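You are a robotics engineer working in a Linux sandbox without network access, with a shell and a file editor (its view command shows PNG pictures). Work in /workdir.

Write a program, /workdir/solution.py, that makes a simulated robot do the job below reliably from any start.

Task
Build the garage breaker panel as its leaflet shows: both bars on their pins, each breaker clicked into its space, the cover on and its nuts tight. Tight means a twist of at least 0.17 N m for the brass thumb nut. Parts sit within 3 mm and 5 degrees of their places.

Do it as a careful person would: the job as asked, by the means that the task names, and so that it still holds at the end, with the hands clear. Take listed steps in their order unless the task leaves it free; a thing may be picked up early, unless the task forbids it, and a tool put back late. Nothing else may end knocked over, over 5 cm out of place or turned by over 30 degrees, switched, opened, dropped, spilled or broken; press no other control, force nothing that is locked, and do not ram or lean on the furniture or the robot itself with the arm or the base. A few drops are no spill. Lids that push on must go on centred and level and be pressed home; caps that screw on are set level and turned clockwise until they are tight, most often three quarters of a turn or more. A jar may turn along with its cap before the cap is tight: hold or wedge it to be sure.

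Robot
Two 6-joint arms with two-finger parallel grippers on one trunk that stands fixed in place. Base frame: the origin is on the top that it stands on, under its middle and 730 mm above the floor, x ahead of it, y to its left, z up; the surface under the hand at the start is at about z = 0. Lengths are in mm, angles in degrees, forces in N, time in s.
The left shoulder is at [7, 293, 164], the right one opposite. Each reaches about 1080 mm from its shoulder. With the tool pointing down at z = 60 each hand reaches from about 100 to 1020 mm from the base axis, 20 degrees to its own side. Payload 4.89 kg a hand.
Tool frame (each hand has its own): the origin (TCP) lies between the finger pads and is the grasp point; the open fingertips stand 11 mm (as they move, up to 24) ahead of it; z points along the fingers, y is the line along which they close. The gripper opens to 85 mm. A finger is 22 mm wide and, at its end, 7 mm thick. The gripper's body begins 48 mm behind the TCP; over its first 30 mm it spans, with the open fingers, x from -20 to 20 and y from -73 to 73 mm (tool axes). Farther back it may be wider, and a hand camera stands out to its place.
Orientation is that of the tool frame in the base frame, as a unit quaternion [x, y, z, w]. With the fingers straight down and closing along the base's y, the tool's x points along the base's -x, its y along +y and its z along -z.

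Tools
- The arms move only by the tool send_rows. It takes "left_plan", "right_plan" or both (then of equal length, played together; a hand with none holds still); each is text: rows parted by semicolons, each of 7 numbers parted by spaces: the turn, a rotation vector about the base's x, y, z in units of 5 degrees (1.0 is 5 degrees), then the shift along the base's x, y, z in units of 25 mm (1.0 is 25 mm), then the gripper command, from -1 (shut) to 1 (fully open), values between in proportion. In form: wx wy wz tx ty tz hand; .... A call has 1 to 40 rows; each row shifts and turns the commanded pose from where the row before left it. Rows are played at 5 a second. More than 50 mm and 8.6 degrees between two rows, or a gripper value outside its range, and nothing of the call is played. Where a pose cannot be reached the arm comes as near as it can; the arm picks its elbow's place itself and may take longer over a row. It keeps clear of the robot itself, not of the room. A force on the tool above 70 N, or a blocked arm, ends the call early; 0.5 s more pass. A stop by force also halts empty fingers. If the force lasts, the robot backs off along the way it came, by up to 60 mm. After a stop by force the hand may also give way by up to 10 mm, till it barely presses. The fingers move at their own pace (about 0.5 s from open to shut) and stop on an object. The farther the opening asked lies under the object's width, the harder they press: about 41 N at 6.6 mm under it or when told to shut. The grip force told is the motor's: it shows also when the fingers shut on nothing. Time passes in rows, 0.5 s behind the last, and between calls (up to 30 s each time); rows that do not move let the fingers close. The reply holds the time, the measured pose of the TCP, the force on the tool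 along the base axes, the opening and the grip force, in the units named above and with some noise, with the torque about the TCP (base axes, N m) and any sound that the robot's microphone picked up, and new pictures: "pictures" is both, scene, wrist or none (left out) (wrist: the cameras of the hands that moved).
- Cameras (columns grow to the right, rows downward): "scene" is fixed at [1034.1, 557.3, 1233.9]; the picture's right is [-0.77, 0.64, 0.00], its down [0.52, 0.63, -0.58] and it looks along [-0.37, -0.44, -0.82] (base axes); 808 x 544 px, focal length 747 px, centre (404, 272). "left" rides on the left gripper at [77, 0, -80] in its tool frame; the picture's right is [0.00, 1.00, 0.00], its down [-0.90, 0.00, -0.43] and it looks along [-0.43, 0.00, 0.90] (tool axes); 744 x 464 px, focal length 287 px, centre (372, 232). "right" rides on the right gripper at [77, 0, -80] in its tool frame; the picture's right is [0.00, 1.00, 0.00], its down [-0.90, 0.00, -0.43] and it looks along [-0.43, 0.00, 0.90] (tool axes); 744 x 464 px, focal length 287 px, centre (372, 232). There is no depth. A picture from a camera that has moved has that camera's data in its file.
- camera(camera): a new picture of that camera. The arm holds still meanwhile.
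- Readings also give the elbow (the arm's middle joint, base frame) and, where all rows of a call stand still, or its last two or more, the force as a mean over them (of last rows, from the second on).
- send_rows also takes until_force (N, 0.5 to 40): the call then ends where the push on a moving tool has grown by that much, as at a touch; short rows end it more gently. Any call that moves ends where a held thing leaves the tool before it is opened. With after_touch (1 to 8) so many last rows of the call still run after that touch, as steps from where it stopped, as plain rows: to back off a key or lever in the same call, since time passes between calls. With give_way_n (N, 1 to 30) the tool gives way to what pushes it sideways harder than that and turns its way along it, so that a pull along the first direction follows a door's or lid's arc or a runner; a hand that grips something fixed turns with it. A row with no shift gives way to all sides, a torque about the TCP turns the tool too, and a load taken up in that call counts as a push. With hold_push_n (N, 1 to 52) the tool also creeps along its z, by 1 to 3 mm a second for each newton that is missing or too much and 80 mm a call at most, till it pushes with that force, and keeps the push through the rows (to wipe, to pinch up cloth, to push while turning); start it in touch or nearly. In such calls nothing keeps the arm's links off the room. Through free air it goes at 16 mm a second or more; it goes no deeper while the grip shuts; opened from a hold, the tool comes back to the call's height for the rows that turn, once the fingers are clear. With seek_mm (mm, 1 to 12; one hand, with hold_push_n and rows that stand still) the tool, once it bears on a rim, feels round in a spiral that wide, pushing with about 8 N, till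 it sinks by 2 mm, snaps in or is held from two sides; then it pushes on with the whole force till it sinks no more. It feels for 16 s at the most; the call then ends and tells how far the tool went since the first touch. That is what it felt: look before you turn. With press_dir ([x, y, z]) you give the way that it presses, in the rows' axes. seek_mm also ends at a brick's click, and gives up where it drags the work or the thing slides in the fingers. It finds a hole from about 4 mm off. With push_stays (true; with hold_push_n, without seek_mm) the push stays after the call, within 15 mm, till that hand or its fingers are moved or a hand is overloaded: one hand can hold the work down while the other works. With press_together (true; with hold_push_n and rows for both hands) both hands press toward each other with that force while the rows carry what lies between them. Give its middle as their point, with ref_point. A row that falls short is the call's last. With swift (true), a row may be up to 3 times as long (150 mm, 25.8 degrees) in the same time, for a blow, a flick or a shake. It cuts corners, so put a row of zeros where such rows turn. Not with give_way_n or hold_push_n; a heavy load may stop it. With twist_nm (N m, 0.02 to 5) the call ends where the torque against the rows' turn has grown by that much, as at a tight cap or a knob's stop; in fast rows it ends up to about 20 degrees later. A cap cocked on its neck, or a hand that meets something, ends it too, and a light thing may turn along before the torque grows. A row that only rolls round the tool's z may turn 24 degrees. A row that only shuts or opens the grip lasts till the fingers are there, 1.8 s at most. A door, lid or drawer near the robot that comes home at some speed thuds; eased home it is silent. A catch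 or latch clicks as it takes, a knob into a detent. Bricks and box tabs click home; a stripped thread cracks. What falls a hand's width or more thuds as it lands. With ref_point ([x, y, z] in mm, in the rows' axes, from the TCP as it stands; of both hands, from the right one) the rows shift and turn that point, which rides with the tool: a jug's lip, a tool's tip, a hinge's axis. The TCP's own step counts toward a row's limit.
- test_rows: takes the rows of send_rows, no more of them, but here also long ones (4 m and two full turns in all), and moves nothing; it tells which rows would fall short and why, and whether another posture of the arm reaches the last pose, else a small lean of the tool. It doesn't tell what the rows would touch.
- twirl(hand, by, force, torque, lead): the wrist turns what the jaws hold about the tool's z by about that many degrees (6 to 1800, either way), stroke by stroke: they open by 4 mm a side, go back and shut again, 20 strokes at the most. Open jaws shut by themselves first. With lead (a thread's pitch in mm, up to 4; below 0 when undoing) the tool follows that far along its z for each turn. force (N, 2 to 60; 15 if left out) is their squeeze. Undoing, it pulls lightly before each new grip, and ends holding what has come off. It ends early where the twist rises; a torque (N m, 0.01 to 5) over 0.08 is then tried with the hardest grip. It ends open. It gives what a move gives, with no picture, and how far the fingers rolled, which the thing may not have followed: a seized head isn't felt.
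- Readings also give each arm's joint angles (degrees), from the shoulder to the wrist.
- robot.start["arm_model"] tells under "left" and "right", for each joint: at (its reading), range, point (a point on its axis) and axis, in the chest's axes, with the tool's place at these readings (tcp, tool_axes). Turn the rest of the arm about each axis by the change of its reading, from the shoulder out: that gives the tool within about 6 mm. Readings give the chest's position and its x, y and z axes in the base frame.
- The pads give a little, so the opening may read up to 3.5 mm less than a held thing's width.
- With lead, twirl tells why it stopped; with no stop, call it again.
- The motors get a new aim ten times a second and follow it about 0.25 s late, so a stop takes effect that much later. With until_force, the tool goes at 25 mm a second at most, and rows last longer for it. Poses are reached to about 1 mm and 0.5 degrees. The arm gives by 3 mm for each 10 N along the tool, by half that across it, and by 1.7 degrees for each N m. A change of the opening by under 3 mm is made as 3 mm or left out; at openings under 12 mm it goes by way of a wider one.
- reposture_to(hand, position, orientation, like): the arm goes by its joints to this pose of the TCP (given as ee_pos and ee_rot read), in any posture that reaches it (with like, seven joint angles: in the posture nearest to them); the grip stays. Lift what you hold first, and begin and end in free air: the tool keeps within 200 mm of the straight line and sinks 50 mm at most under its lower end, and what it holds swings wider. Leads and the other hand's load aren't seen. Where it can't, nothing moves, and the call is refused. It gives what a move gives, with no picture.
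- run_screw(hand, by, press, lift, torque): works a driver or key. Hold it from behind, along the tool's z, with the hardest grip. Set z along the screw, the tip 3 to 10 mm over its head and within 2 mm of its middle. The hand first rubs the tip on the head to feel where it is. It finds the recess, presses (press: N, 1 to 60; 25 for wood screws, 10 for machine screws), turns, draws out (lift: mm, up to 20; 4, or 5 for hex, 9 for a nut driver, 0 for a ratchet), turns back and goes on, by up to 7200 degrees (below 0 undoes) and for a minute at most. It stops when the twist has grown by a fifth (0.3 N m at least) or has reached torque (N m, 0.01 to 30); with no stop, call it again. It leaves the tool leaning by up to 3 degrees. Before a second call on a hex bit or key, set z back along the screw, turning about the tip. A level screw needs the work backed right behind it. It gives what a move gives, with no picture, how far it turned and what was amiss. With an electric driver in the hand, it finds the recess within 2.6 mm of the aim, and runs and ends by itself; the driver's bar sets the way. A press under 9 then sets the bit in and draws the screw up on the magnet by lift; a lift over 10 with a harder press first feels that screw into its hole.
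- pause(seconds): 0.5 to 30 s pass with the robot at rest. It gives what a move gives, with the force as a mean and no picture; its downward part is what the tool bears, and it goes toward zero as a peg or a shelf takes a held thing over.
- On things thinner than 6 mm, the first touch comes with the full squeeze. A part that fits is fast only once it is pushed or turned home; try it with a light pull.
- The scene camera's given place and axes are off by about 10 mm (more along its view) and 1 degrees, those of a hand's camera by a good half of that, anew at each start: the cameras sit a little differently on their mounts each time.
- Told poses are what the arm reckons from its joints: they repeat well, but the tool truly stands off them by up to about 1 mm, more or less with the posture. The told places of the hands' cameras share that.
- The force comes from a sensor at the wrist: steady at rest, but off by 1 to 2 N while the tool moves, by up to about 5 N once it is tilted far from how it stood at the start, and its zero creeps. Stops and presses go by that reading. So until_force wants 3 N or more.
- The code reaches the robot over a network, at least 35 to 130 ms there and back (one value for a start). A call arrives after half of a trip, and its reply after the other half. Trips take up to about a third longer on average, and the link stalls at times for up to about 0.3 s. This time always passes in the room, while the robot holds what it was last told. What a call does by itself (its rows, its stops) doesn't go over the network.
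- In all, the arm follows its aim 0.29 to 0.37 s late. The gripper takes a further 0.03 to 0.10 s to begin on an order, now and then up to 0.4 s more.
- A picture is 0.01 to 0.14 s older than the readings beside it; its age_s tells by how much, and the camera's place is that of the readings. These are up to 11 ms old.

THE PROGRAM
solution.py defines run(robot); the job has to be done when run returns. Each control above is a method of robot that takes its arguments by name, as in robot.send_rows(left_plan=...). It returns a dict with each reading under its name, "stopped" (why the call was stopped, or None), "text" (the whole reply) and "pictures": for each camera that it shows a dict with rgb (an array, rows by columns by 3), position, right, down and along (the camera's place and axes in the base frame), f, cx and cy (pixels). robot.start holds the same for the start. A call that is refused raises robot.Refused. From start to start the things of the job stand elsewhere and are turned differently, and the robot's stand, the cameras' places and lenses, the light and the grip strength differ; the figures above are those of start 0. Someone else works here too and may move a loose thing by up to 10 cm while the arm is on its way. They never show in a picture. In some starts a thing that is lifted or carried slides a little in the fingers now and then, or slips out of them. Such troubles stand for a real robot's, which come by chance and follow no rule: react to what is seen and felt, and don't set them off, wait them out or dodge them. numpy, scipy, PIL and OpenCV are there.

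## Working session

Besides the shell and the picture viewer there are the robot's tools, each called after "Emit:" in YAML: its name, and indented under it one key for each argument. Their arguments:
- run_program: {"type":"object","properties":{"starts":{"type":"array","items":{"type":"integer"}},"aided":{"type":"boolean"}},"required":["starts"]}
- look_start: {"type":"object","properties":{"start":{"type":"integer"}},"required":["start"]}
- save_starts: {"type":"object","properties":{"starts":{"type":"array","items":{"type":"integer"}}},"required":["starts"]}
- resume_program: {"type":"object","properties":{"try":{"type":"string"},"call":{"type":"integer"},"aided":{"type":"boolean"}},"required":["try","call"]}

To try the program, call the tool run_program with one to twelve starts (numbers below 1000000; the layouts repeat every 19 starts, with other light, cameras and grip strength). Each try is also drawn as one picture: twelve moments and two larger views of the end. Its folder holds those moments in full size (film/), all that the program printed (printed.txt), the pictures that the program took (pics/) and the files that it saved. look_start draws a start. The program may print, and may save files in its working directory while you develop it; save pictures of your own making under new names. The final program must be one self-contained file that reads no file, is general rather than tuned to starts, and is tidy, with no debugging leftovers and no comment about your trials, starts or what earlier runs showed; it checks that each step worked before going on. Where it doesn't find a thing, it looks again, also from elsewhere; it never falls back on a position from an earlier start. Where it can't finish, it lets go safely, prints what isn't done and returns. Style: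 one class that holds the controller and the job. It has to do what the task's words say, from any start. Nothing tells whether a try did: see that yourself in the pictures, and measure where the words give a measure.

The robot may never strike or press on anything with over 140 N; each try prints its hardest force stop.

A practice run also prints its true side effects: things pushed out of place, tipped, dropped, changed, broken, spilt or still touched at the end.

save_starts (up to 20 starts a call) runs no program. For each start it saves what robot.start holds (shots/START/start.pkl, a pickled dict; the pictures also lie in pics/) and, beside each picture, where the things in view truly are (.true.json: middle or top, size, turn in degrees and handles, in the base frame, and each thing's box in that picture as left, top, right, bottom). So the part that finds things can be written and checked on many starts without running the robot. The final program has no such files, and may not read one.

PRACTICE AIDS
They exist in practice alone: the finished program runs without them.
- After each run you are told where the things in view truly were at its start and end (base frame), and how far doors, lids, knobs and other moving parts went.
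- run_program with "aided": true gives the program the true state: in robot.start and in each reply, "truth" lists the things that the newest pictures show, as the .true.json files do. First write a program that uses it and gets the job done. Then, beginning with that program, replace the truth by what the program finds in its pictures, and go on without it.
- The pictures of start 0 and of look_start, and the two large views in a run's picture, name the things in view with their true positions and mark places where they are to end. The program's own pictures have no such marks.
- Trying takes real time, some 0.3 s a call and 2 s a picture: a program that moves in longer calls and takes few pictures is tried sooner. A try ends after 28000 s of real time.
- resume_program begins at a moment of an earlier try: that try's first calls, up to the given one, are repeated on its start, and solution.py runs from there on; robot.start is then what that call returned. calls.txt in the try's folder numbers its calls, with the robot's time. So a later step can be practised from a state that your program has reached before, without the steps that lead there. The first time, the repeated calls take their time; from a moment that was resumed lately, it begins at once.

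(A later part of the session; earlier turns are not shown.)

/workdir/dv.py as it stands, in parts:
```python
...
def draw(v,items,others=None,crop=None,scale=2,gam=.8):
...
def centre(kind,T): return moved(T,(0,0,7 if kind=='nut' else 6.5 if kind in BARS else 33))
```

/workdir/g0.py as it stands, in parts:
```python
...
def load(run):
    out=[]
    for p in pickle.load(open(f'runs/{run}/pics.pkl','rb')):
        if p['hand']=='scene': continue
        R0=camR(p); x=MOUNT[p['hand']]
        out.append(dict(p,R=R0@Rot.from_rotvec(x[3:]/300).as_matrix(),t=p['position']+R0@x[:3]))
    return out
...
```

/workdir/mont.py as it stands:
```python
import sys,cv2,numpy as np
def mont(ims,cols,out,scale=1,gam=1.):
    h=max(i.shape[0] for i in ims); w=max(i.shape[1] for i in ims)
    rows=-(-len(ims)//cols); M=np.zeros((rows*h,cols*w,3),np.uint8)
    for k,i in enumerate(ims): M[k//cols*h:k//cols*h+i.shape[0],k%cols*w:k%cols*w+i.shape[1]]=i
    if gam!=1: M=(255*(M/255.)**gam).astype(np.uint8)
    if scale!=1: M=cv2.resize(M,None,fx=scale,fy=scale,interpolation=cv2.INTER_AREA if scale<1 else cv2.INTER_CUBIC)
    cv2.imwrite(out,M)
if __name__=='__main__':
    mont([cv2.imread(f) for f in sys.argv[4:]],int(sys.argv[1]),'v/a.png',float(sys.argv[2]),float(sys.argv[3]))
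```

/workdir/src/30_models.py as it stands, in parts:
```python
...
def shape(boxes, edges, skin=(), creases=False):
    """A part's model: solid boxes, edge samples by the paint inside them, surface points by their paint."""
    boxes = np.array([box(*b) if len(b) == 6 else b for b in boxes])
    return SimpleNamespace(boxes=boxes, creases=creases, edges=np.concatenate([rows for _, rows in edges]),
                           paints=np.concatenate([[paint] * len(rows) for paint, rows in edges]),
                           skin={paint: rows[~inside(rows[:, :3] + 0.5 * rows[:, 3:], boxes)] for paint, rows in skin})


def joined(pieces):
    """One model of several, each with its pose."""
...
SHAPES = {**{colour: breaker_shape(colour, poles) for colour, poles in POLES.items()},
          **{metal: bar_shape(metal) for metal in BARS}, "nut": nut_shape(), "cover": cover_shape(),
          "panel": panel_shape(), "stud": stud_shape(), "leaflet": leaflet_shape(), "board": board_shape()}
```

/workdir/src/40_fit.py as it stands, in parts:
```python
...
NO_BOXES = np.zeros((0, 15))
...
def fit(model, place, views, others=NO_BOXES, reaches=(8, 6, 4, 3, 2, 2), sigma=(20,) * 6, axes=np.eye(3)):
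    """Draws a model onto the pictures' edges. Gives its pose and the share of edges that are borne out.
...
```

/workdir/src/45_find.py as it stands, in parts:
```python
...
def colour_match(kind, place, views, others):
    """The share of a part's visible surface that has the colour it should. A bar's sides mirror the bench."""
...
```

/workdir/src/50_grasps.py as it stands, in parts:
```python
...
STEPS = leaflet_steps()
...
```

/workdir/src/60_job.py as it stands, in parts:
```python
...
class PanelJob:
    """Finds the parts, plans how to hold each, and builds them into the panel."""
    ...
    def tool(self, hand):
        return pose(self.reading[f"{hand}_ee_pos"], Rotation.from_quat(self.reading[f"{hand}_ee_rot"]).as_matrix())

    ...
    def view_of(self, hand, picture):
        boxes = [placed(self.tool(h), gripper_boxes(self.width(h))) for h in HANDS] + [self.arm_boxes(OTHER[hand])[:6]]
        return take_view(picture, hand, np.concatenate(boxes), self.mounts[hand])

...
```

```bash
cd /workdir; cut -c1-230 runs/011_start0/log.txt | sed -n 1,175p
```

```text
1 1 get_bearings  r 3  [ 597.2 -491.   379.4] F [ 0.3 -0.1  0.3] M 0.02 0.04 -0.04 w 85.2 
2 3 get_bearings>park>travel  r 6  [ 449.8 -409.9  379.9] F [ 0.1 -0.1  0.1] M 0.01 0.01 -0.01 w 85.2 
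3 5 get_bearings  l 3  [556.7  68.6 379.8] F [ 0.2  0.4 -0.4] M -0.06 0.04 -0.03 w 85.2 
4 8 get_bearings>park>travel  l 11  [450.2 409.6 379.9] F [-0.2  0.  -0.2] M 0.01 -0.02 -0.02 w 85.2 
5 10 get_bearings>survey>travel  l 5  [429.8 299.7 309.7] F [-0.5  1.3  0.2] M -0.17 -0.05 0.03 w 85.2 
6 get_bearings>survey>look CAM l
7 12 get_bearings>survey>travel  l 6  [559.8 250.2 310.4] F [-1.   0.9  0.2] M -0.13 -0.14 0.02 w 85.2 
8 get_bearings>survey>look CAM l
9 15 get_bearings>survey>travel  l 13  [520.4 290.4 310.2] F [0.1 0.1 0.2] M -0.02 0.01 0.00 w 85.2 
10 get_bearings>survey>look CAM l
11 19 get_bearings>survey>travel  l 13  [569.9  29.8 309.7] F [-0.9  0.5 -0.2] M -0.06 -0.12 0.01 w 85.2 
12 get_bearings>survey>look CAM l
13 22 get_bearings>survey>travel  l 13  [530.5  39.7 310.1] F [ 0.7 -0.9 -0.4] M 0.15 0.09 -0.02 w 85.2 
14 get_bearings>survey>look CAM l
15 26 get_bearings>survey>travel  l 13  [380.1  60.2 309.8] F [ 0.9  0.4 -0.3] M -0.02 0.12 -0.02 w 85.2 
16 get_bearings>survey>look CAM l
17 29 get_bearings>survey>park>travel  l 11  [449.9 409.9 380. ] F [-0.4  0.1 -0.3] M 0.01 -0.05 0.00 w 85.2 
18 31 get_bearings>survey>travel  r 5  [ 429.9 -300.3  310.3] F [ 0.8 -0.1 -0.3] M -0.01 0.10 0.00 w 85.2 
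19 get_bearings>survey>look CAM r
20 33 get_bearings>survey>travel  r 6  [ 560.1 -249.8  309.8] F [-0.1 -0.4 -0.5] M 0.02 -0.02 -0.01 w 85.2 
21 get_bearings>survey>look CAM r
22 36 get_bearings>survey>travel  r 13  [ 520.2 -290.7  310.2] F [0.3 0.3 0.1] M -0.05 0.05 -0.01 w 85.2 
23 get_bearings>survey>look CAM r
24 40 get_bearings>survey>travel  r 13  [569.5 -29.6 309.4] F [-0.3 -0.3 -0.7] M 0.02 -0.03 -0.01 w 85.2 
25 get_bearings>survey>look CAM r
26 44 get_bearings>survey>travel  r 13  [530.2 -40.3 311. ] F [ 0.5 -0.6 -0.4] M 0.07 0.07 -0.01 w 85.2 
27 get_bearings>survey>look CAM r
28 47 get_bearings>survey>travel  r 13  [380.4 -59.7 309.7] F [0.4 0.  0. ] M -0.02 0.03 0.00 w 85.2 
29 get_bearings>survey>look CAM r
30 50 get_bearings>survey>park>travel  r 11  [ 449.3 -409.9  380.1] F [ 0.4  0.  -0.3] M 0.01 0.06 0.00 w 85.2 
     find cover 1 [([535.0, 315.0, 33.0], 0, 0.65), ([535.0, 315.0, 33.0], 0, 0.65)]
     find white 1 [([519.0, -359.0, 30.0], 1, 0.6), ([537.0, -63.0, 36.0], 1, 0.01)]
     find green 1 [([534.0, -255.0, 30.0], 1, 0.5)]
     find blue 4 [([637.0, -428.0, 17.0], 1, 0.54), ([708.0, 65.0, 20.0], 1, 0.51), ([703.0, -192.0, 44.0], 0, 0.45), ([706.0, -247.0, 20.0], 1, 0.41)]
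     find red 3 [([617.0, -194.0, 20.0], 1, 0.51), ([701.0, -7.0, 20.0], 1, 0.49), ([691.0, -120.0, 21.0], 1, 0.47), ([636.0, -102.0, 103.0], 1, 0.0)]
     find yellow 1 [([390.0, -409.0, 20.0], 1, 0.45)]
     find silver 1 [([399.0, -295.0, 26.0], 0, 0.41), ([475.0, 139.0, 18.0], 2, 0.03)]
     find copper 1 [([449.0, -295.0, 26.0], 0, 0.32), ([450.0, 5.0, 44.0], 1, 0.04)]
     find nut 4 [([643.0, 124.0, 18.0], 0, 0.5), ([686.0, 143.0, 18.0], 0, 0.48), ([615.0, 193.0, 18.0], 0, 0.47), ([587.0, 14.0, 18.0], 0, 0.43), ([384.0, -425.0, 34.0], 1, 0.01)]
     rated review cover 0.64 moved [ 0.   0.  -0.1  0.1  0.   0. ] truth-est 
     rated review white 0.60 moved [ 0.  0.  0.  0. -0.  0.] truth-est 
     rated review green 0.50 moved [-0.  0.  0.  0.  0. -0.] truth-est 
     rated review blue 0.54 moved [ 0.  0.  0.  0. -0.  0.] truth-est 
     rated review blue 0.53 moved [ 0. -0. -0. -0.  0. -0.] truth-est 
     rated review blue 0.45 moved [-0.1 -0.1  0.  -0.1  0.  -0.1] truth-est 
     rated review blue 0.62 moved [-0.   0.1  0.2 -0.3  0.3 -0.1] truth-est 
     rated review red 0.51 moved [-0. -0. -0. -0. -0.  0.] truth-est 
     rated review red 0.49 moved [ 0. -0. -0. -0.  0.  0.] truth-est 
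     rated review red 0.47 moved [ 0.  -0.   0.  -0.1 -0.1 -0. ] truth-est 
     rated review yellow 0.43 moved [ 0.1 -0.  -0.  -0.   0.3 -0.1] truth-est 
     rated review silver 0.41 moved [-0. -0. -0. -0.  0. -0.] truth-est 
     rated review copper 0.32 moved [-0.   0.   0.  -0.   0.1  0. ] truth-est 
     rated review nut 0.41 moved [-0.  -0.   0.  -0.   0.  -0.4] truth-est 
     rated review nut 0.41 moved [-0.  -0.   0.  -0.   0.   0.6] truth-est 
     rated review nut 0.39 moved [ 0.   0.  -0.  -0.   0.   0.5] truth-est 
     rated review nut 0.36 moved [ 0. -0. -0. -0. -0.  0.] truth-est 
PLAN call 30 step 0 silver silver right  cost 0.9 part [ 399.1 -295.5   19.5    0.     0.    90. ] w 12 tilt 0
31 84 pick>travel  r 14  [ 399.5 -295.2  126.1] F [ 0.4 -0.3  0.4] M 0.02 0.05 0.00 w 22.4 
32 pick>look CAM r
     rated review white 0.44 moved [ 0.7  1.3 -0.2  0.1  0.1 -1.5] truth-est [ 0.8 -1.3 -0.1]
     rated review green 0.46 moved [-0.2 -0.2 -0.1 -0.   0.   0.6] truth-est [ 1.5  0.3 -0.1]
     rated review yellow 0.41 moved [ 0.7  1.  -0.   0.1  0.  -1.3] truth-est [ 1.4 -1.4 -0.4]
     rated review silver 0.48 moved [ 0.2  0.1 -0.1  0.1  0.   0. ] truth-est [0.7 0.4 0.1]
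     rated review copper 0.34 moved [ 0.1  0.3 -0.  -0.   0.   0. ] truth-est [ 0.9 -0.4  0.1]
33 85 pick>take>steady  r 2  [ 399.5 -295.3  126.2] F [ 0.7 -0.1  0.4] M 0.01 0.10 0.01 w 22.4 
34 86 pick>take>steady  r 2  [ 398.8 -296.1  126.1] F [0.7 0.2 0.3] M -0.04 0.09 -0.02 w 22.4 
35 88 pick>take>steady  r 2  [ 399.5 -295.4  126.2] F [ 0.2 -0.2  0. ] M 0.01 0.02 -0.01 w 22.4 
36 92 pick>take  r 9 7 [ 399.  -295.1   46. ] F [0.2 0.3 0.2] M -0.04 0.03 0.00 w 22.4 
37 93 pick>take>grip  r 2  [ 399.  -295.1   46.1] F [0.  0.1 0.6] M -0.01 0.00 0.00 w 12.0 
38 94 lift  r 3 18 [ 399.1 -295.    61.4] F [ 0.1  0.  -0.9] M -0.01 0.01 -0.02 w 12.0 
39 96 lift  r 5  [ 399.2 -295.2  133.6] F [ 0.   0.1 -0.3] M -0.03 -0.01 -0.02 w 12.0 
40 102 lower>travel  r 26  [414.1   9.2 133.4] F [ 0.3 -0.5 -0.2] M 0.07 0.03 -0.02 w 12.0 
41 lower>look CAM r
     gauge silver moved(tool axes) [ 0.2  0.7 -0.3  0.   0.2  0. ] truth-est [ 0.7  0.6 -0.6]
     fit sight 36 0.52 moved [-0.1  0.3 -0.1  0.   0.   0.1]
42 104 lower>steady  r 2  [415.2   9.4 128. ] F [ 0.  -0.3 -0.6] M 0.01 -0.01 0.00 w 12.0 
43 105 lower>steady  r 2  [415.1   9.4 127.9] F [-0.1 -0.4 -0.5] M 0.06 -0.01 -0.01 w 12.0 
44 106 lower>steady  r 2  [414.5   9.9 128.2] F [-0.2 -0.1 -0.3] M 0.01 -0.02 0.00 w 12.0 
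45 109 lower  r 6 9 [415.5   9.4  83.4] F [ 0.  -0.2 -0.2] M 0.01 -0.01 0.03 w 12.0 
46 110 lower>steady  r 2  [414.4  10.2  83.4] F [ 0.2 -0.2 -0.2] M 0.01 0.02 0.04 w 12.0 
47 111 lower>steady  r 2  [415.2   9.7  83.2] F [ 0.1  0.  -0.3] M -0.02 0.00 0.01 w 12.0 
48 112 lower>steady  r 2  [414.8   8.9  82.7] F [ 0.4 -0.2 -0.6] M 0.01 0.05 0.00 w 12.0 
49 115 lower  r 11 6 [415.2   9.6  69.3] F [0.3 0.2 0.3] M -0.06 0.02 0.00 w 12.0 stopped in row 10 (right hand): the force on the tool changed by as much as was asked; the commanded pose now lies on the row's line, as far along a
50 116 release>grip  r 2  [415.1   9.5  69.3] F [ 0.5 -0.2  0.2] M -0.01 0.07 -0.01 w 16.8 
51 118 confirm>back_off  r 5  [414.5   9.2 149.3] F [ 0.2  0.1 -0.1] M -0.02 0.04 -0.03 w 16.8 
52 confirm>look CAM r
     fit sight 36 0.46 moved [-0.1 -0.  -0.1  0.   0.   0. ]
     rated confirm silver 0.55 moved [ 0.5  0.3  1.   0.  -0.  -0.1] truth-est [ 0.4  0.3 -0.3]
PLAN call 52 step 1 copper copper right  cost 0.9 part [ 449.1 -294.6   19.4    0.     0.    90. ] w 12 tilt 0
53 124 pick>travel  r 26  [ 449.1 -294.9  125.8] F [0.3 0.1 0.3] M -0.01 0.05 0.00 w 22.8 
54 pick>look CAM r
     rated review white 0.28 moved [-1.9 -0.4 -0.1 -0.   0.   1.5] truth-est [ 1.9 -0.7 -0.2]
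     rated review green 0.46 moved [ 0.3 -0.  -0.2 -0.1  0.1 -0.2] truth-est [ 1.2  0.4 -0. ]
     rated review copper 0.47 moved [ 0.1 -0.2 -0.   0.  -0.  -0.1] truth-est [ 0.8 -0.3  0.1]
55 125 pick>take>steady  r 2  [ 449.3 -294.7  126.6] F [0.  0.  0.2] M -0.01 0.01 0.00 w 22.8 
56 127 pick>take>steady  r 2  [ 449.2 -294.5  125.6] F [-0.1  0.3 -0.2] M -0.04 0.00 0.03 w 22.8 
57 128 pick>take>steady  r 2  [ 449.2 -294.5  125.6] F [0.4 0.  0. ] M -0.02 0.08 0.00 w 22.8 
58 132 pick>take  r 9 7 [ 449.4 -294.2   47.1] F [ 0.  -0.4  0.3] M 0.04 0.00 0.00 w 22.8 
59 133 pick>take>grip  r 2  [ 449.4 -294.2   47.1] F [0.9 0.1 0. ] M -0.01 0.07 0.02 w 12.0 
60 135 lift  r 3 18 [ 448.8 -294.    61.1] F [ 0.2  0.  -1.7] M -0.03 0.03 -0.02 w 12.0 
61 136 lift  r 5  [ 449.4 -294.9  135.7] F [ 0.2 -0.2 -1.8] M 0.02 0.03 -0.02 w 12.0 
62 143 lower>travel  r 27  [534.6   9.1 134.5] F [ 0.4  0.  -1.4] M -0.01 0.06 -0.01 w 12.0 
63 lower>look CAM r
     gauge copper moved(tool axes) [-0.9  0.7  0.2  0.   0.2  0.1] truth-est [ 1.  -0.4 -0.1]
     fit sight 37 0.50 moved [-0.3  0.5  0.   0.   0.  -0. ]
64 144 lower>steady  r 2  [534.5   8.6 130.3] F [ 0.2 -0.4 -1.1] M 0.04 0.03 0.00 w 12.0 
65 145 lower>steady  r 2  [535.4   8.2 129.9] F [ 0.   0.  -0.9] M 0.00 0.02 -0.03 w 12.0 
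66 146 lower>steady  r 2  [533.9   7.9 129.5] F [ 0.2 -0.1 -1.1] M 0.00 0.07 -0.01 w 12.0 
67 149 lower  r 6 9 [535.7   8.7  85.2] F [ 0.4  0.2 -1.2] M -0.06 0.07 0.02 w 12.0 
68 150 lower>steady  r 2  [534.    8.6  84.5] F [ 0.2  0.2 -1.2] M -0.05 0.04 0.02 w 12.0 
69 151 lower>steady  r 2  [534.8   7.8  85.1] F [ 0.  -0.3 -1.3] M 0.03 0.01 -0.01 w 12.0 
70 153 lower>steady  r 2  [534.8   7.9  84.7] F [ 0.  -0.1 -1.4] M 0.02 0.01 0.00 w 12.0 
71 156 lower  r 11 6 [534.7   8.2  70. ] F [0.7 0.  0.3] M -0.05 0.07 0.01 w 12.0 stopped in row 11 (right hand): the force on the tool changed by as much as was asked; the commanded pose now lies on the row's line, as far along a
72 157 release>grip  r 2  [534.7   8.2  69.9] F [ 0.  -0.3 -0.3] M 0.01 -0.01 0.02 w 16.4 
73 158 confirm>back_off  r 5  [534.5   8.2 149.4] F [ 0.3 -0.2 -0.3] M 0.01 0.06 0.00 w 16.4 
74 confirm>look CAM r
     fit sight 37 0.46 moved [-0.2  0.3  0.   0.   0.  -0.1]
     rated confirm copper 0.51 moved [ 0.1  0.2 -0.5  0.1  0.   0.1] truth-est [ 0.8 -0.9  1.1]
PLAN call 74 step 2 white white right HANDOVER cost 0.7 part [ 526.5 -326.4   31.3   58.4  -75.6   58.4] w 74 tilt 0
75 164 pick>travel  r 11  [ 520.8 -350.   109.5] F [ 0.7  0.3 -0.3] M -0.04 0.11 0.00 w 85.2 
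76 pick>look CAM r
     rated review white 0.42 moved [ 1.  -0.4 -0.3  0.2 -0.   0.3] truth-est [ 0.7 -0.3  0.1]
     rated review green 0.38 moved [ 0.5 -1.2 -0.1 -0.1  0.   0.4] truth-est [ 0.8  1.5 -0.1]
     rated review yellow 0.47 moved [-0.6 -0.8 -0.2  0.1 -0.1  1. ] truth-est [ 1.4 -0.7 -0.2]
77 165 pick>take>steady  r 2  [ 521.8 -349.5  109.7] F [ 0.5  0.2 -0.3] M -0.03 0.08 -0.01 w 85.2 
78 166 pick>take>steady  r 2  [ 521.2 -350.2  109.6] F [ 0.5  0.2 -0.2] M -0.05 0.10 -0.01 w 85.2 
79 167 pick>take>steady  r 2  [ 521.2 -350.2  109.7] F [ 0.5  0.1 -0.2] M -0.03 0.09 -0.01 w 85.2 
80 172 pick>take  r 10 7 [ 521.2 -350.2   28.2] F [ 0.5 -0.4  0. ] M 0.05 0.08 0.01 w 85.2 
81 173 pick>take>grip  r 2  [ 521.2 -350.1   28.6] F [-0.5 -0.3  0.9] M -0.02 -0.01 -0.01 w 74.0 
82 174 lift  r 3 18 [ 522.3 -350.    43.1] F [ 0.3  0.  -2.2] M -0.01 0.05 0.00 w 74.0 
83 176 lift  r 6  [ 521.1 -349.8  124. ] F [ 0.4 -0.3 -2.5] M 0.04 0.06 -0.01 w 74.0 
84 182 hand_over>travel  r 25  [644.5  -5.8 159.5] F [-0.1 -2.6 -3. ] M 0.32 -0.03 -0.06 w 74.0 
85 hand_over>look CAM r
     gauge white moved(tool axes) [-0.6 -0.1  1.9 -0.1  0.4  0.1] truth-est [ 0.5 -0.3  1.9]
86 184 hand_over>steady  r 2  [643.4  -6.6 162.2] F [-0.1 -2.  -3.2] M 0.29 -0.05 -0.05 w 74.0 
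87 185 hand_over>steady  r 2  [644.4  -7.1 162.8] F [-0.2 -1.9 -3.3] M 0.28 -0.06 -0.07 w 74.0 
88 186 hand_over>steady  r 2  [644.3  -6.4 161.9] F [ 0.2 -2.  -3.1] M 0.30 -0.02 0.00 w 74.0 
89 190 hand_over>travel  l 15  [644.   63.6 232. ] F [-0.4  0.6  0.5] M 0.03 -0.14 0.04 w 55.2 
90 hand_over>look CAM l
     rated hand_over white 0.23 moved [ 0.7 -0.7  0.9  0.4  0.3 -0.3] truth-est [-0.2  0.   0.6]
91 191 hand_over>take>steady  l 2  [645.6  62.2 233.1] F [-0.4  0.8  1.2] M 0.07 -0.13 0.04 w 55.2 
92 192 hand_over>take>steady  l 2  [645.6  62.3 234.2] F [-0.3  1.4  1.6] M 0.05 -0.12 0.02 w 55.2 
93 193 hand_over>take>steady  l 2  [646.1  61.7 233.3] F [-0.6  1.   1.3] M 0.08 -0.16 0.04 w 55.2 
94 196 hand_over>take  l 7 7 [645.1  20.6 191.3] F [-0.9  1.1  0.7] M -0.01 -0.17 0.07 w 55.2 
95 198 hand_over>take>grip  l 2  [645.4  20.6 191.6] F [-2.8  2.9  1.6] M -0.03 -0.15 0.05 w 44.0 
96 200 hand_over>grip  r 2  [644.3  -6.2 161.9] F [ 0.2 -2.2 -1.2] M 0.30 -0.01 0.00 w 85.2 
97 202 hand_over>back_off  r 5  [644.4 -62.2 218.6] F [ 0.2 -1.9 -1.1] M 0.26 0.00 0.00 w 85.2 
98 206 hand_over>park>travel  r 15  [ 450.3 -410.   380. ] F [ 0.4  0.1 -0.3] M -0.03 0.06 -0.01 w 85.2 
99 212 lower>travel  l 27  [473.9 -88.  171.5] F [-0.4  0.2 -2.2] M -0.03 -0.04 -0.03 w 44.0 
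100 lower>look CAM l
     gauge white moved(tool axes) [-0.7 -0.4  2.3 -0.  -0.9 -0. ] truth-est [-0.5  0.5  2.5]
     fit sight 38 0.42 moved [ 1.4 -0.3 -0.   0.  -0.  -0.1]
101 213 lower>steady  l 2  [475.3 -87.9 169.1] F [ 0.4  0.2 -1.8] M -0.03 0.07 -0.01 w 44.0 
102 214 lower>steady  l 2  [475.1 -87.8 168.5] F [-0.2  0.6 -1.7] M -0.09 -0.02 -0.03 w 44.0 
103 216 lower>steady  l 2  [474.1 -86.9 168.6] F [-0.2  0.6 -2.3] M -0.10 -0.03 -0.03 w 44.0 
104 219 lower  l 8 9 [475.2 -87.7 103.6] F [-0.4  0.8 -1.6] M -0.13 -0.05 -0.01 w 44.0 
105 220 lower>steady  l 2  [475.4 -88.  102.9] F [-0.6  0.  -1.7] M -0.01 -0.08 0.00 w 44.0 
106 221 lower>steady  l 2  [474.5 -88.5 102.5] F [-0.3 -0.1 -0.9] M 0.02 -0.03 -0.01 w 44.0 
107 223 lower>steady  l 2  [475.  -88.  103.1] F [-1.   0.3 -1.5] M -0.04 -0.14 -0.01 w 44.0 
108 226 lower  l 11 12 [475.5 -87.7  88.2] F [-0.9  1.5  4.7] M -0.04 -0.03 -0.02 w 44.0 
109 228 click  l 15 40 [475.3 -87.8  86.7] F [-0.1  0.4  1.9] M 0.07 -0.16 -0.08 w 44.0 stopped in row 11 (left hand): the force on the tool changed by as much as was asked; the commanded pose now lies on the row's line, as far al
110 230 release>grip  l 2  [474.6 -88.3  86.5] F [-0.8  0.7  1.3] M -0.09 -0.11 -0.01 w 54.4 
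111 232 confirm>back_off  l 5  [475.8 -86.6 166.3] F [-0.2  0.3  0.2] M -0.03 -0.01 -0.03 w 54.4 
112 confirm>look CAM l
     fit sight 38 0.41 moved [ 1.4 -0.4 -0.1  0.   0.  -0.1]
     rated confirm white 0.46 moved [ 0.1  0.7 -0.9  0.  -0.1 -0.1] truth-est [-0.5  1.3  1. ]
PLAN call 112 step 3 blue blue right  cost 1.3 part [ 702.8 -192.3   12.    -0.     0.   -90.8] w 44 tilt 0
113 236 pick>park>travel  l 16  [449.3 409.5 380.5] F [-0.1 -1.1  0.2] M 0.18 -0.02 -0.02 w 54.4 
114 240 pick>travel  r 15  [ 702.5 -195.1  156.5] F [ 0.2 -0.4  0.2] M 0.03 0.04 0.00 w 55.2 
115 pick>look CAM r
     rated review blue 0.57 moved [ 0.4 -0.1 -0.1  0.2  0.  -0.4] truth-est [0.8 0.5 0.2]
     rated review blue 0.59 moved [ 0.2 -0.3 -0.1 -0.1  0.1  0.6] truth-est [ 1.5  0.3 -0.3]
     rated review red 0.43 moved [ 0.5  0.6 -0.1  0.   0.  -0.6] truth-est [ 0.9  0.1 -0.3]
     rated review red 0.47 moved [ 0.6  0.1 -0.1 -0.1 -0.   0.5] truth-est [ 0.2  1.1 -0.4]
116 241 pick>take>steady  r 2  [ 703.6 -194.8  156.4] F [ 0.4 -0.4 -0.2] M 0.04 0.05 0.02 w 55.2 
```

```bash
cd /workdir; sed -i 's/stopped in row \([0-9]*\) (\(left\|right\) hand): the force on the tool changed.*far along a\?s\? \?t\?h\?/TOUCH@\1 /' runs/011_*/log.txt; for s in 0 13 16 17; do echo == $s; grep -B5 SETBACK runs/011_start$s/log.txt | grep -E "rated|gauge|SETBACK|CAM" | cut -c1-200 | head -42; done
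```

```text
== 0
190 hand_over>look CAM l
     rated hand_over blue 0.06 moved [ 0.7  0.2 -0.9 -0.4  0.2 -0.3] truth-est [-0.3 -0.7 -1.6]
SETBACK the left hand does not see the blue part
291 hand_over>look CAM l
     rated hand_over yellow 0.12 moved [ 0.8 -0.4  0.   0.   0.2 -0.3] truth-est [-0.2 -1.   0.5]
SETBACK the left hand does not see the yellow part
426 hand_over>look CAM l
     rated hand_over red 0.11 moved [ 0.7 -0.5  0.1  0.1  0.3 -0.3] truth-est [-0.9 -2.   0.5]
SETBACK the left hand does not see the red part
513 pick>look CAM r
     rated review blue 0.00 moved [-3.4 -1.3 -0.   0.   0.  -2.2] truth-est [ 75.1   4.  -10.5]
     rated review red 0.45 moved [-0.5  0.5 -0.2 -0.  -0.  -0.3] truth-est [ 0.5 -0.1 -0.2]
     rated review nut 0.43 moved [ 0.3  0.6  0.   0.   0.  -1.3] truth-est [0.5 0.3 0.1]
     rated review nut 0.41 moved [0.3 0.4 0.  0.  0.  0.1] truth-est [-42.4 -18.6   0.1]
SETBACK a part is not where it was
595 hand_over>look CAM l
     rated hand_over red 0.12 moved [ 0.8 -0.6  0.4  0.2  0.3 -0.3] truth-est [-0.9 -0.7  0.8]
SETBACK the left hand does not see the red part
== 13
196 hand_over>look CAM l
     rated hand_over yellow 0.13 moved [-0.3 -1.5  0.7  0.5 -0.1  0.2] truth-est [-0.5  0.3 -0.9]
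SETBACK the left hand does not see the yellow part
     rated review yellow 0.43 moved [ 0.  0. -1.  0.  0. -0.] truth-est 
239 pick>look CAM r
     rated review yellow 0.00 moved [-2.8 -0.3 -0.   0.   0.   1. ] truth-est [ 22.2 -65.1  -8. ]
SETBACK a part is not where it was
282 hand_over>look CAM l
     rated hand_over yellow 0.12 moved [-1.1 -0.6  1.1  0.5 -0.4  0.5] truth-est [-0.1  0.  -0.3]
SETBACK the left hand does not see the yellow part
362 confirm>look CAM l
     rated confirm yellow 0.13 moved [-0.  -0.6 -0.8  0.1 -0.1 -0.3] truth-est [-0.3 -0.   1.1]
SETBACK the yellow part is not seen in its seat
393 take_stock>inspect>close_looks>look CAM l
395 take_stock>inspect>close_looks>look CAM l
SETBACK no yellow part is in sight
426 take_stock>inspect>close_looks>look CAM l
428 take_stock>inspect>close_looks>look CAM l
SETBACK no yellow part is in sight
459 take_stock>inspect>close_looks>look CAM l
461 take_stock>inspect>close_looks>look CAM l
SETBACK no yellow part is in sight
492 take_stock>inspect>close_looks>look CAM l
494 take_stock>inspect>close_looks>look CAM l
SETBACK no yellow part is in sight
== 16
32 pick>look CAM r
     rated review green 0.00 moved [ 0.3 -0.2 -0.  -0.   0.  -0.2] truth-est [ 0.1  0.3 -0.3]
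     rated review blue 0.58 moved [-0.1 -0.1 -0.2 -0.  -0.2  0.1] truth-est [ 0.2 -0.2  0.2]
     rated review silver 0.48 moved [ 0.   0.4 -0.  -0.   0.   0.1] truth-est [-0.2 -0.8  0.5]
     rated review copper 0.38 moved [-0.1 -0.   0.   0.   0.   0.1] truth-est [-0.1 -0.5  0.2]
SETBACK a part is not where it was
61 pick>look CAM r
     rated review blue 0.55 moved [-0.2 -0.2 -0.2 -0.  -0.1 -0.3] truth-est [ 0.2 -0.2  0.2]
     rated review silver 0.49 moved [ 0.1  0.4 -0.  -0.   0.   0.1] truth-est [-0.3 -0.8  0.5]
     rated review copper 0.38 moved [-0. -0.  0.  0.  0. -0.] truth-est [-0.2 -0.4  0.2]
     rated review green 0.00 moved [ 0.3 -0.2 -0.  -0.   0.  -0.2] truth-est [ 0.   0.4 -0.3]
SETBACK a part is not where it was
90 pick>look CAM r
     rated review blue 0.56 moved [ 0.1 -0.1 -0.2 -0.  -0.1 -0.1] truth-est [-0.2 -0.2  0.2]
     rated review silver 0.47 moved [ 0.3  0.3 -0.  -0.   0.   0.1] truth-est [-0.5 -0.7  0.5]
     rated review copper 0.38 moved [ 0.3 -0.   0.   0.   0.   0.1] truth-est [-0.5 -0.4  0.2]
     rated review green 0.00 moved [ 0.5 -0.  -0.  -0.   0.  -0.3] truth-est [-0.3  0.3 -0.3]
SETBACK a part is not where it was
119 pick>look CAM r
     rated review blue 0.56 moved [-0.4  0.1 -0.2 -0.  -0.2 -0.3] truth-est [ 0.1 -0.2  0.2]
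     rated review silver 0.48 moved [ 0.1  0.6 -0.  -0.   0.   0.1] truth-est [-0.3 -0.8  0.5]
     rated review copper 0.40 moved [0.  0.2 0.  0.  0.  0.1] truth-est [-0.2 -0.5  0.2]
     rated review green 0.00 moved [ 0.2  0.2 -0.  -0.   0.  -0.4] truth-est [-0.1  0.3 -0.3]
SETBACK a part is not where it was
148 pick>look CAM r
     rated review blue 0.57 moved [-0.4  0.  -0.2 -0.  -0.2 -0.5] truth-est [ 0.2 -0.4  0.2]
     rated review silver 0.46 moved [-0.1  0.4 -0.  -0.   0.   0.2] truth-est [-0.2 -0.9  0.5]
     rated review copper 0.39 moved [-0.1  0.2  0.   0.   0.   0. ] truth-est [-0.1 -0.7  0.2]
     rated review green 0.00 moved [ 0.   0.  -0.  -0.   0.  -0.2] truth-est [ 0.1  0.  -0.3]
SETBACK a part is not where it was
177 pick>look CAM r
     rated review blue 0.56 moved [-0.2 -0.1 -0.2 -0.  -0.2 -0.3] truth-est [ 0.  -0.3  0.2]
     rated review silver 0.46 moved [ 0.1  0.1  0.   0.  -0.   0.1] truth-est [-0.4 -0.5  0.4]
     rated review copper 0.37 moved [0.  0.2 0.  0.  0.  0.1] truth-est [-0.3 -0.6  0.2]
     rated review green 0.00 moved [ 0.2  0.2 -0.  -0.   0.  -0.4] truth-est [-0.1  0.1 -0.3]
SETBACK a part is not where it was
206 pick>look CAM r
     rated review blue 0.59 moved [-0.   0.2 -0.2 -0.  -0.2 -0.1] truth-est [-0.  -0.5  0.2]
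     rated review silver 0.45 moved [ 0.1  0.5 -0.  -0.   0.  -0. ] truth-est [-0.3 -0.8  0.5]
     rated review copper 0.37 moved [-0.1  0.2  0.  -0.   0.  -0. ] truth-est [-0.3 -0.7  0.2]
     rated review green 0.00 moved [ 0.1  0.3 -0.  -0.   0.  -0.3] truth-est [ 0.  -0.  -0.3]
SETBACK a part is not where it was
== 17
98 pick>look CAM r
     rated review white 0.39 moved [-0.8  1.6 -0.2  0.  -0.   0.7] truth-est [ 0.9 -0.7 -0. ]
     rated review blue 0.53 moved [-0.8  0.6 -0.2  0.1  0.   0.6] truth-est [ 0.6 -0.1 -0.2]
     rated review yellow 0.07 moved [-1.2  0.5 -0.   0.   0.   1. ] truth-est [ 1.1 -0.   1.3]
SETBACK a part is not where it was
127 pick>look CAM r
     rated review white 0.42 moved [-0.6  1.  -0.3  0.1  0.   0.6] truth-est [ 1.  -0.3  0.1]
     rated review blue 0.54 moved [-0.7  0.3 -0.2  0.1  0.   0.7] truth-est [ 0.6 -0.  -0.2]
     rated review yellow 0.06 moved [-0.7  0.4 -0.1  0.  -0.   0.2] truth-est [ 1.1  0.1 -0.4]
SETBACK a part is not where it was
156 pick>look CAM r
     rated review white 0.41 moved [-1.2  1.6 -0.3  0.1  0.   1.1] truth-est [ 0.8 -0.5  0. ]
     rated review blue 0.53 moved [-1.   0.5 -0.2  0.1  0.   0.7] truth-est [ 0.5 -0.2 -0.2]
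     rated review yellow 0.09 moved [-0.7  0.7 -0.1  0.  -0.   0.3] truth-est [ 0.8 -0.  -0.4]
SETBACK a part is not where it was
185 pick>look CAM r
     rated review white 0.41 moved [-1.3  1.1 -0.3  0.1  0.   1.1] truth-est [ 0.9 -0.5  0. ]
     rated review blue 0.55 moved [-0.8  0.3 -0.2  0.1  0.   0.6] truth-est [ 0.6 -0.1 -0.2]
     rated review yellow 0.06 moved [-0.9  0.4 -0.1  0.  -0.   0.4] truth-est [ 1.   0.1 -0.4]
SETBACK a part is not where it was
214 pick>look CAM r
     rated review white 0.38 moved [-1.9  1.4 -0.2  0.   0.   1.2] truth-est [ 1.2 -0.7 -0. ]
     rated review blue 0.53 moved [-1.3  0.4 -0.2  0.1  0.   0.6] truth-est [ 0.9 -0.1 -0.2]
     rated review yellow 0.06 moved [-0.6  0.4 -0.1  0.  -0.   0. ] truth-est [ 1.2  0.1 -0.4]
SETBACK a part is not where it was
243 pick>look CAM r
     rated review white 0.41 moved [-0.8  1.4 -0.2  0.   0.   0.8] truth-est [ 1.2 -0.8 -0. ]
     rated review blue 0.53 moved [-1.1  0.5 -0.2  0.1  0.   0.7] truth-est [ 0.9 -0.3 -0.2]
     rated review yellow 0.06 moved [-0.9  0.2 -0.1  0.  -0.   0.4] truth-est [ 1.2 -0.1 -0.4]
SETBACK a part is not where it was
272 pick>look CAM r
     rated review white 0.41 moved [-1.1  1.5 -0.2  0.   0.   0.8] truth-est [ 1.2 -0.7 -0. ]
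     rated review blue 0.51 moved [-0.8  0.4 -0.2  0.1  0.   0.7] truth-est [ 0.9 -0.1 -0.2]
     rated review yellow 0.06 moved [-1.2  0.7 -0.1  0.  -0.   0.7] truth-est [ 1.1 -0.1 -0.4]
SETBACK a part is not where it was
301 pick>look CAM r
     rated review white 0.40 moved [-1.5  1.3 -0.2  0.   0.   1.2] truth-est [ 1.1 -0.5 -0. ]
     rated review blue 0.52 moved [-0.7  0.4 -0.2  0.1  0.   0.6] truth-est [ 0.7 -0.1 -0.2]
     rated review yellow 0.06 moved [-1.1  0.5 -0.1  0.  -0.1  0.5] truth-est [ 1.1  0.2 -0.4]
SETBACK a part is not where it was
```

```bash
cd /workdir; cat >> dv.py <<'E'
def looks(run):
    out={}
    with open(f'/workdir/runs/{run}/looks.pkl','rb') as f:
        while True:
            try: d=pickle.load(f)
            except EOFError: return out
            out[d['n']]=d
class _R:
    class Refused(Exception): pass
    start=pickle.load(open('/workdir/shots/0/start.pkl','rb'))
def at(d,mounts=None):
    """the job and the view at a look"""
    J=PanelJob(_R); st=dict(d['state']); J.fitted=[(SHAPES[k],seat) for (k,_),seat in zip(STEPS,st.pop('seats'))]; st.pop('done'); vars(J).update(st)
    J.assembly=joined([(SHAPES['panel'],np.eye(4))]+J.fitted)
    if mounts: J.mounts=mounts
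    p=dict(d['picture']); p['rgb']=cv2.imdecode(p['rgb'],1); return J,J.view_of(d['hand'],p)
def sheet(ims,cols,name='a'):
    h=max(i.shape[0] for i in ims); w=max(i.shape[1] for i in ims)
    ims=[cv2.copyMakeBorder(i,0,h-i.shape[0],0,w-i.shape[1],0) for i in ims]; ims+=[0*ims[0]]*(-len(ims)%cols)
    cv2.imwrite(f'/workdir/v/{name}.png',np.vstack([np.hstack(ims[k:k+cols]) for k in range(0,len(ims),cols)]))
E
cat > /tmp/t.py <<'E'
from dv import *
ims=[]
for run,ns in (('011_start0',(90,190,291,426)),('011_start13',(196,))):
    L=looks(run)
    for n in ns:
        J,v=at(L[n]); p=J.held['right']; T=J.tool('right')@p.grip
        print(n,fit(SHAPES[p.kind],T,[v],sigma=(.4,)*6)[1],colour_match(p.kind,T,[v],NO_BOXES),v.wood)
        ims.append(draw(v,[(SHAPES[p.kind],T)],crop=(centre(p.kind,T),250),scale=2))
J,v=at(L[362]); T=J.panel@STEPS[6][1]; ims.append(draw(v,[(SHAPES['yellow'],T)],crop=(centre('yellow',T),250),scale=2)); print(fit(SHAPES['yellow'],T,[v])[1],colour_match('yellow',T,[v],NO_BOXES))
sheet(ims,3)
E
python - < /tmp/t.py
```

```text
90 0.5887622281852916 0.3932788207062653 [ 0.17 -0.34  4.85]
190 0.2339042359009898 0.35339988100395686 [ 0.17 -0.34  4.87]
291 0.41893136775924966 0.281967908244061 [ 0.17 -0.34  4.94]
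426 0.3856604412078023 0.2811767238371276 [ 0.17 -0.34  4.96]
196 0.2641489273712848 0.4799710145568045 [ 0.22 -0.34  4.77]
0.27003638004394304 0.4607893576430961
```

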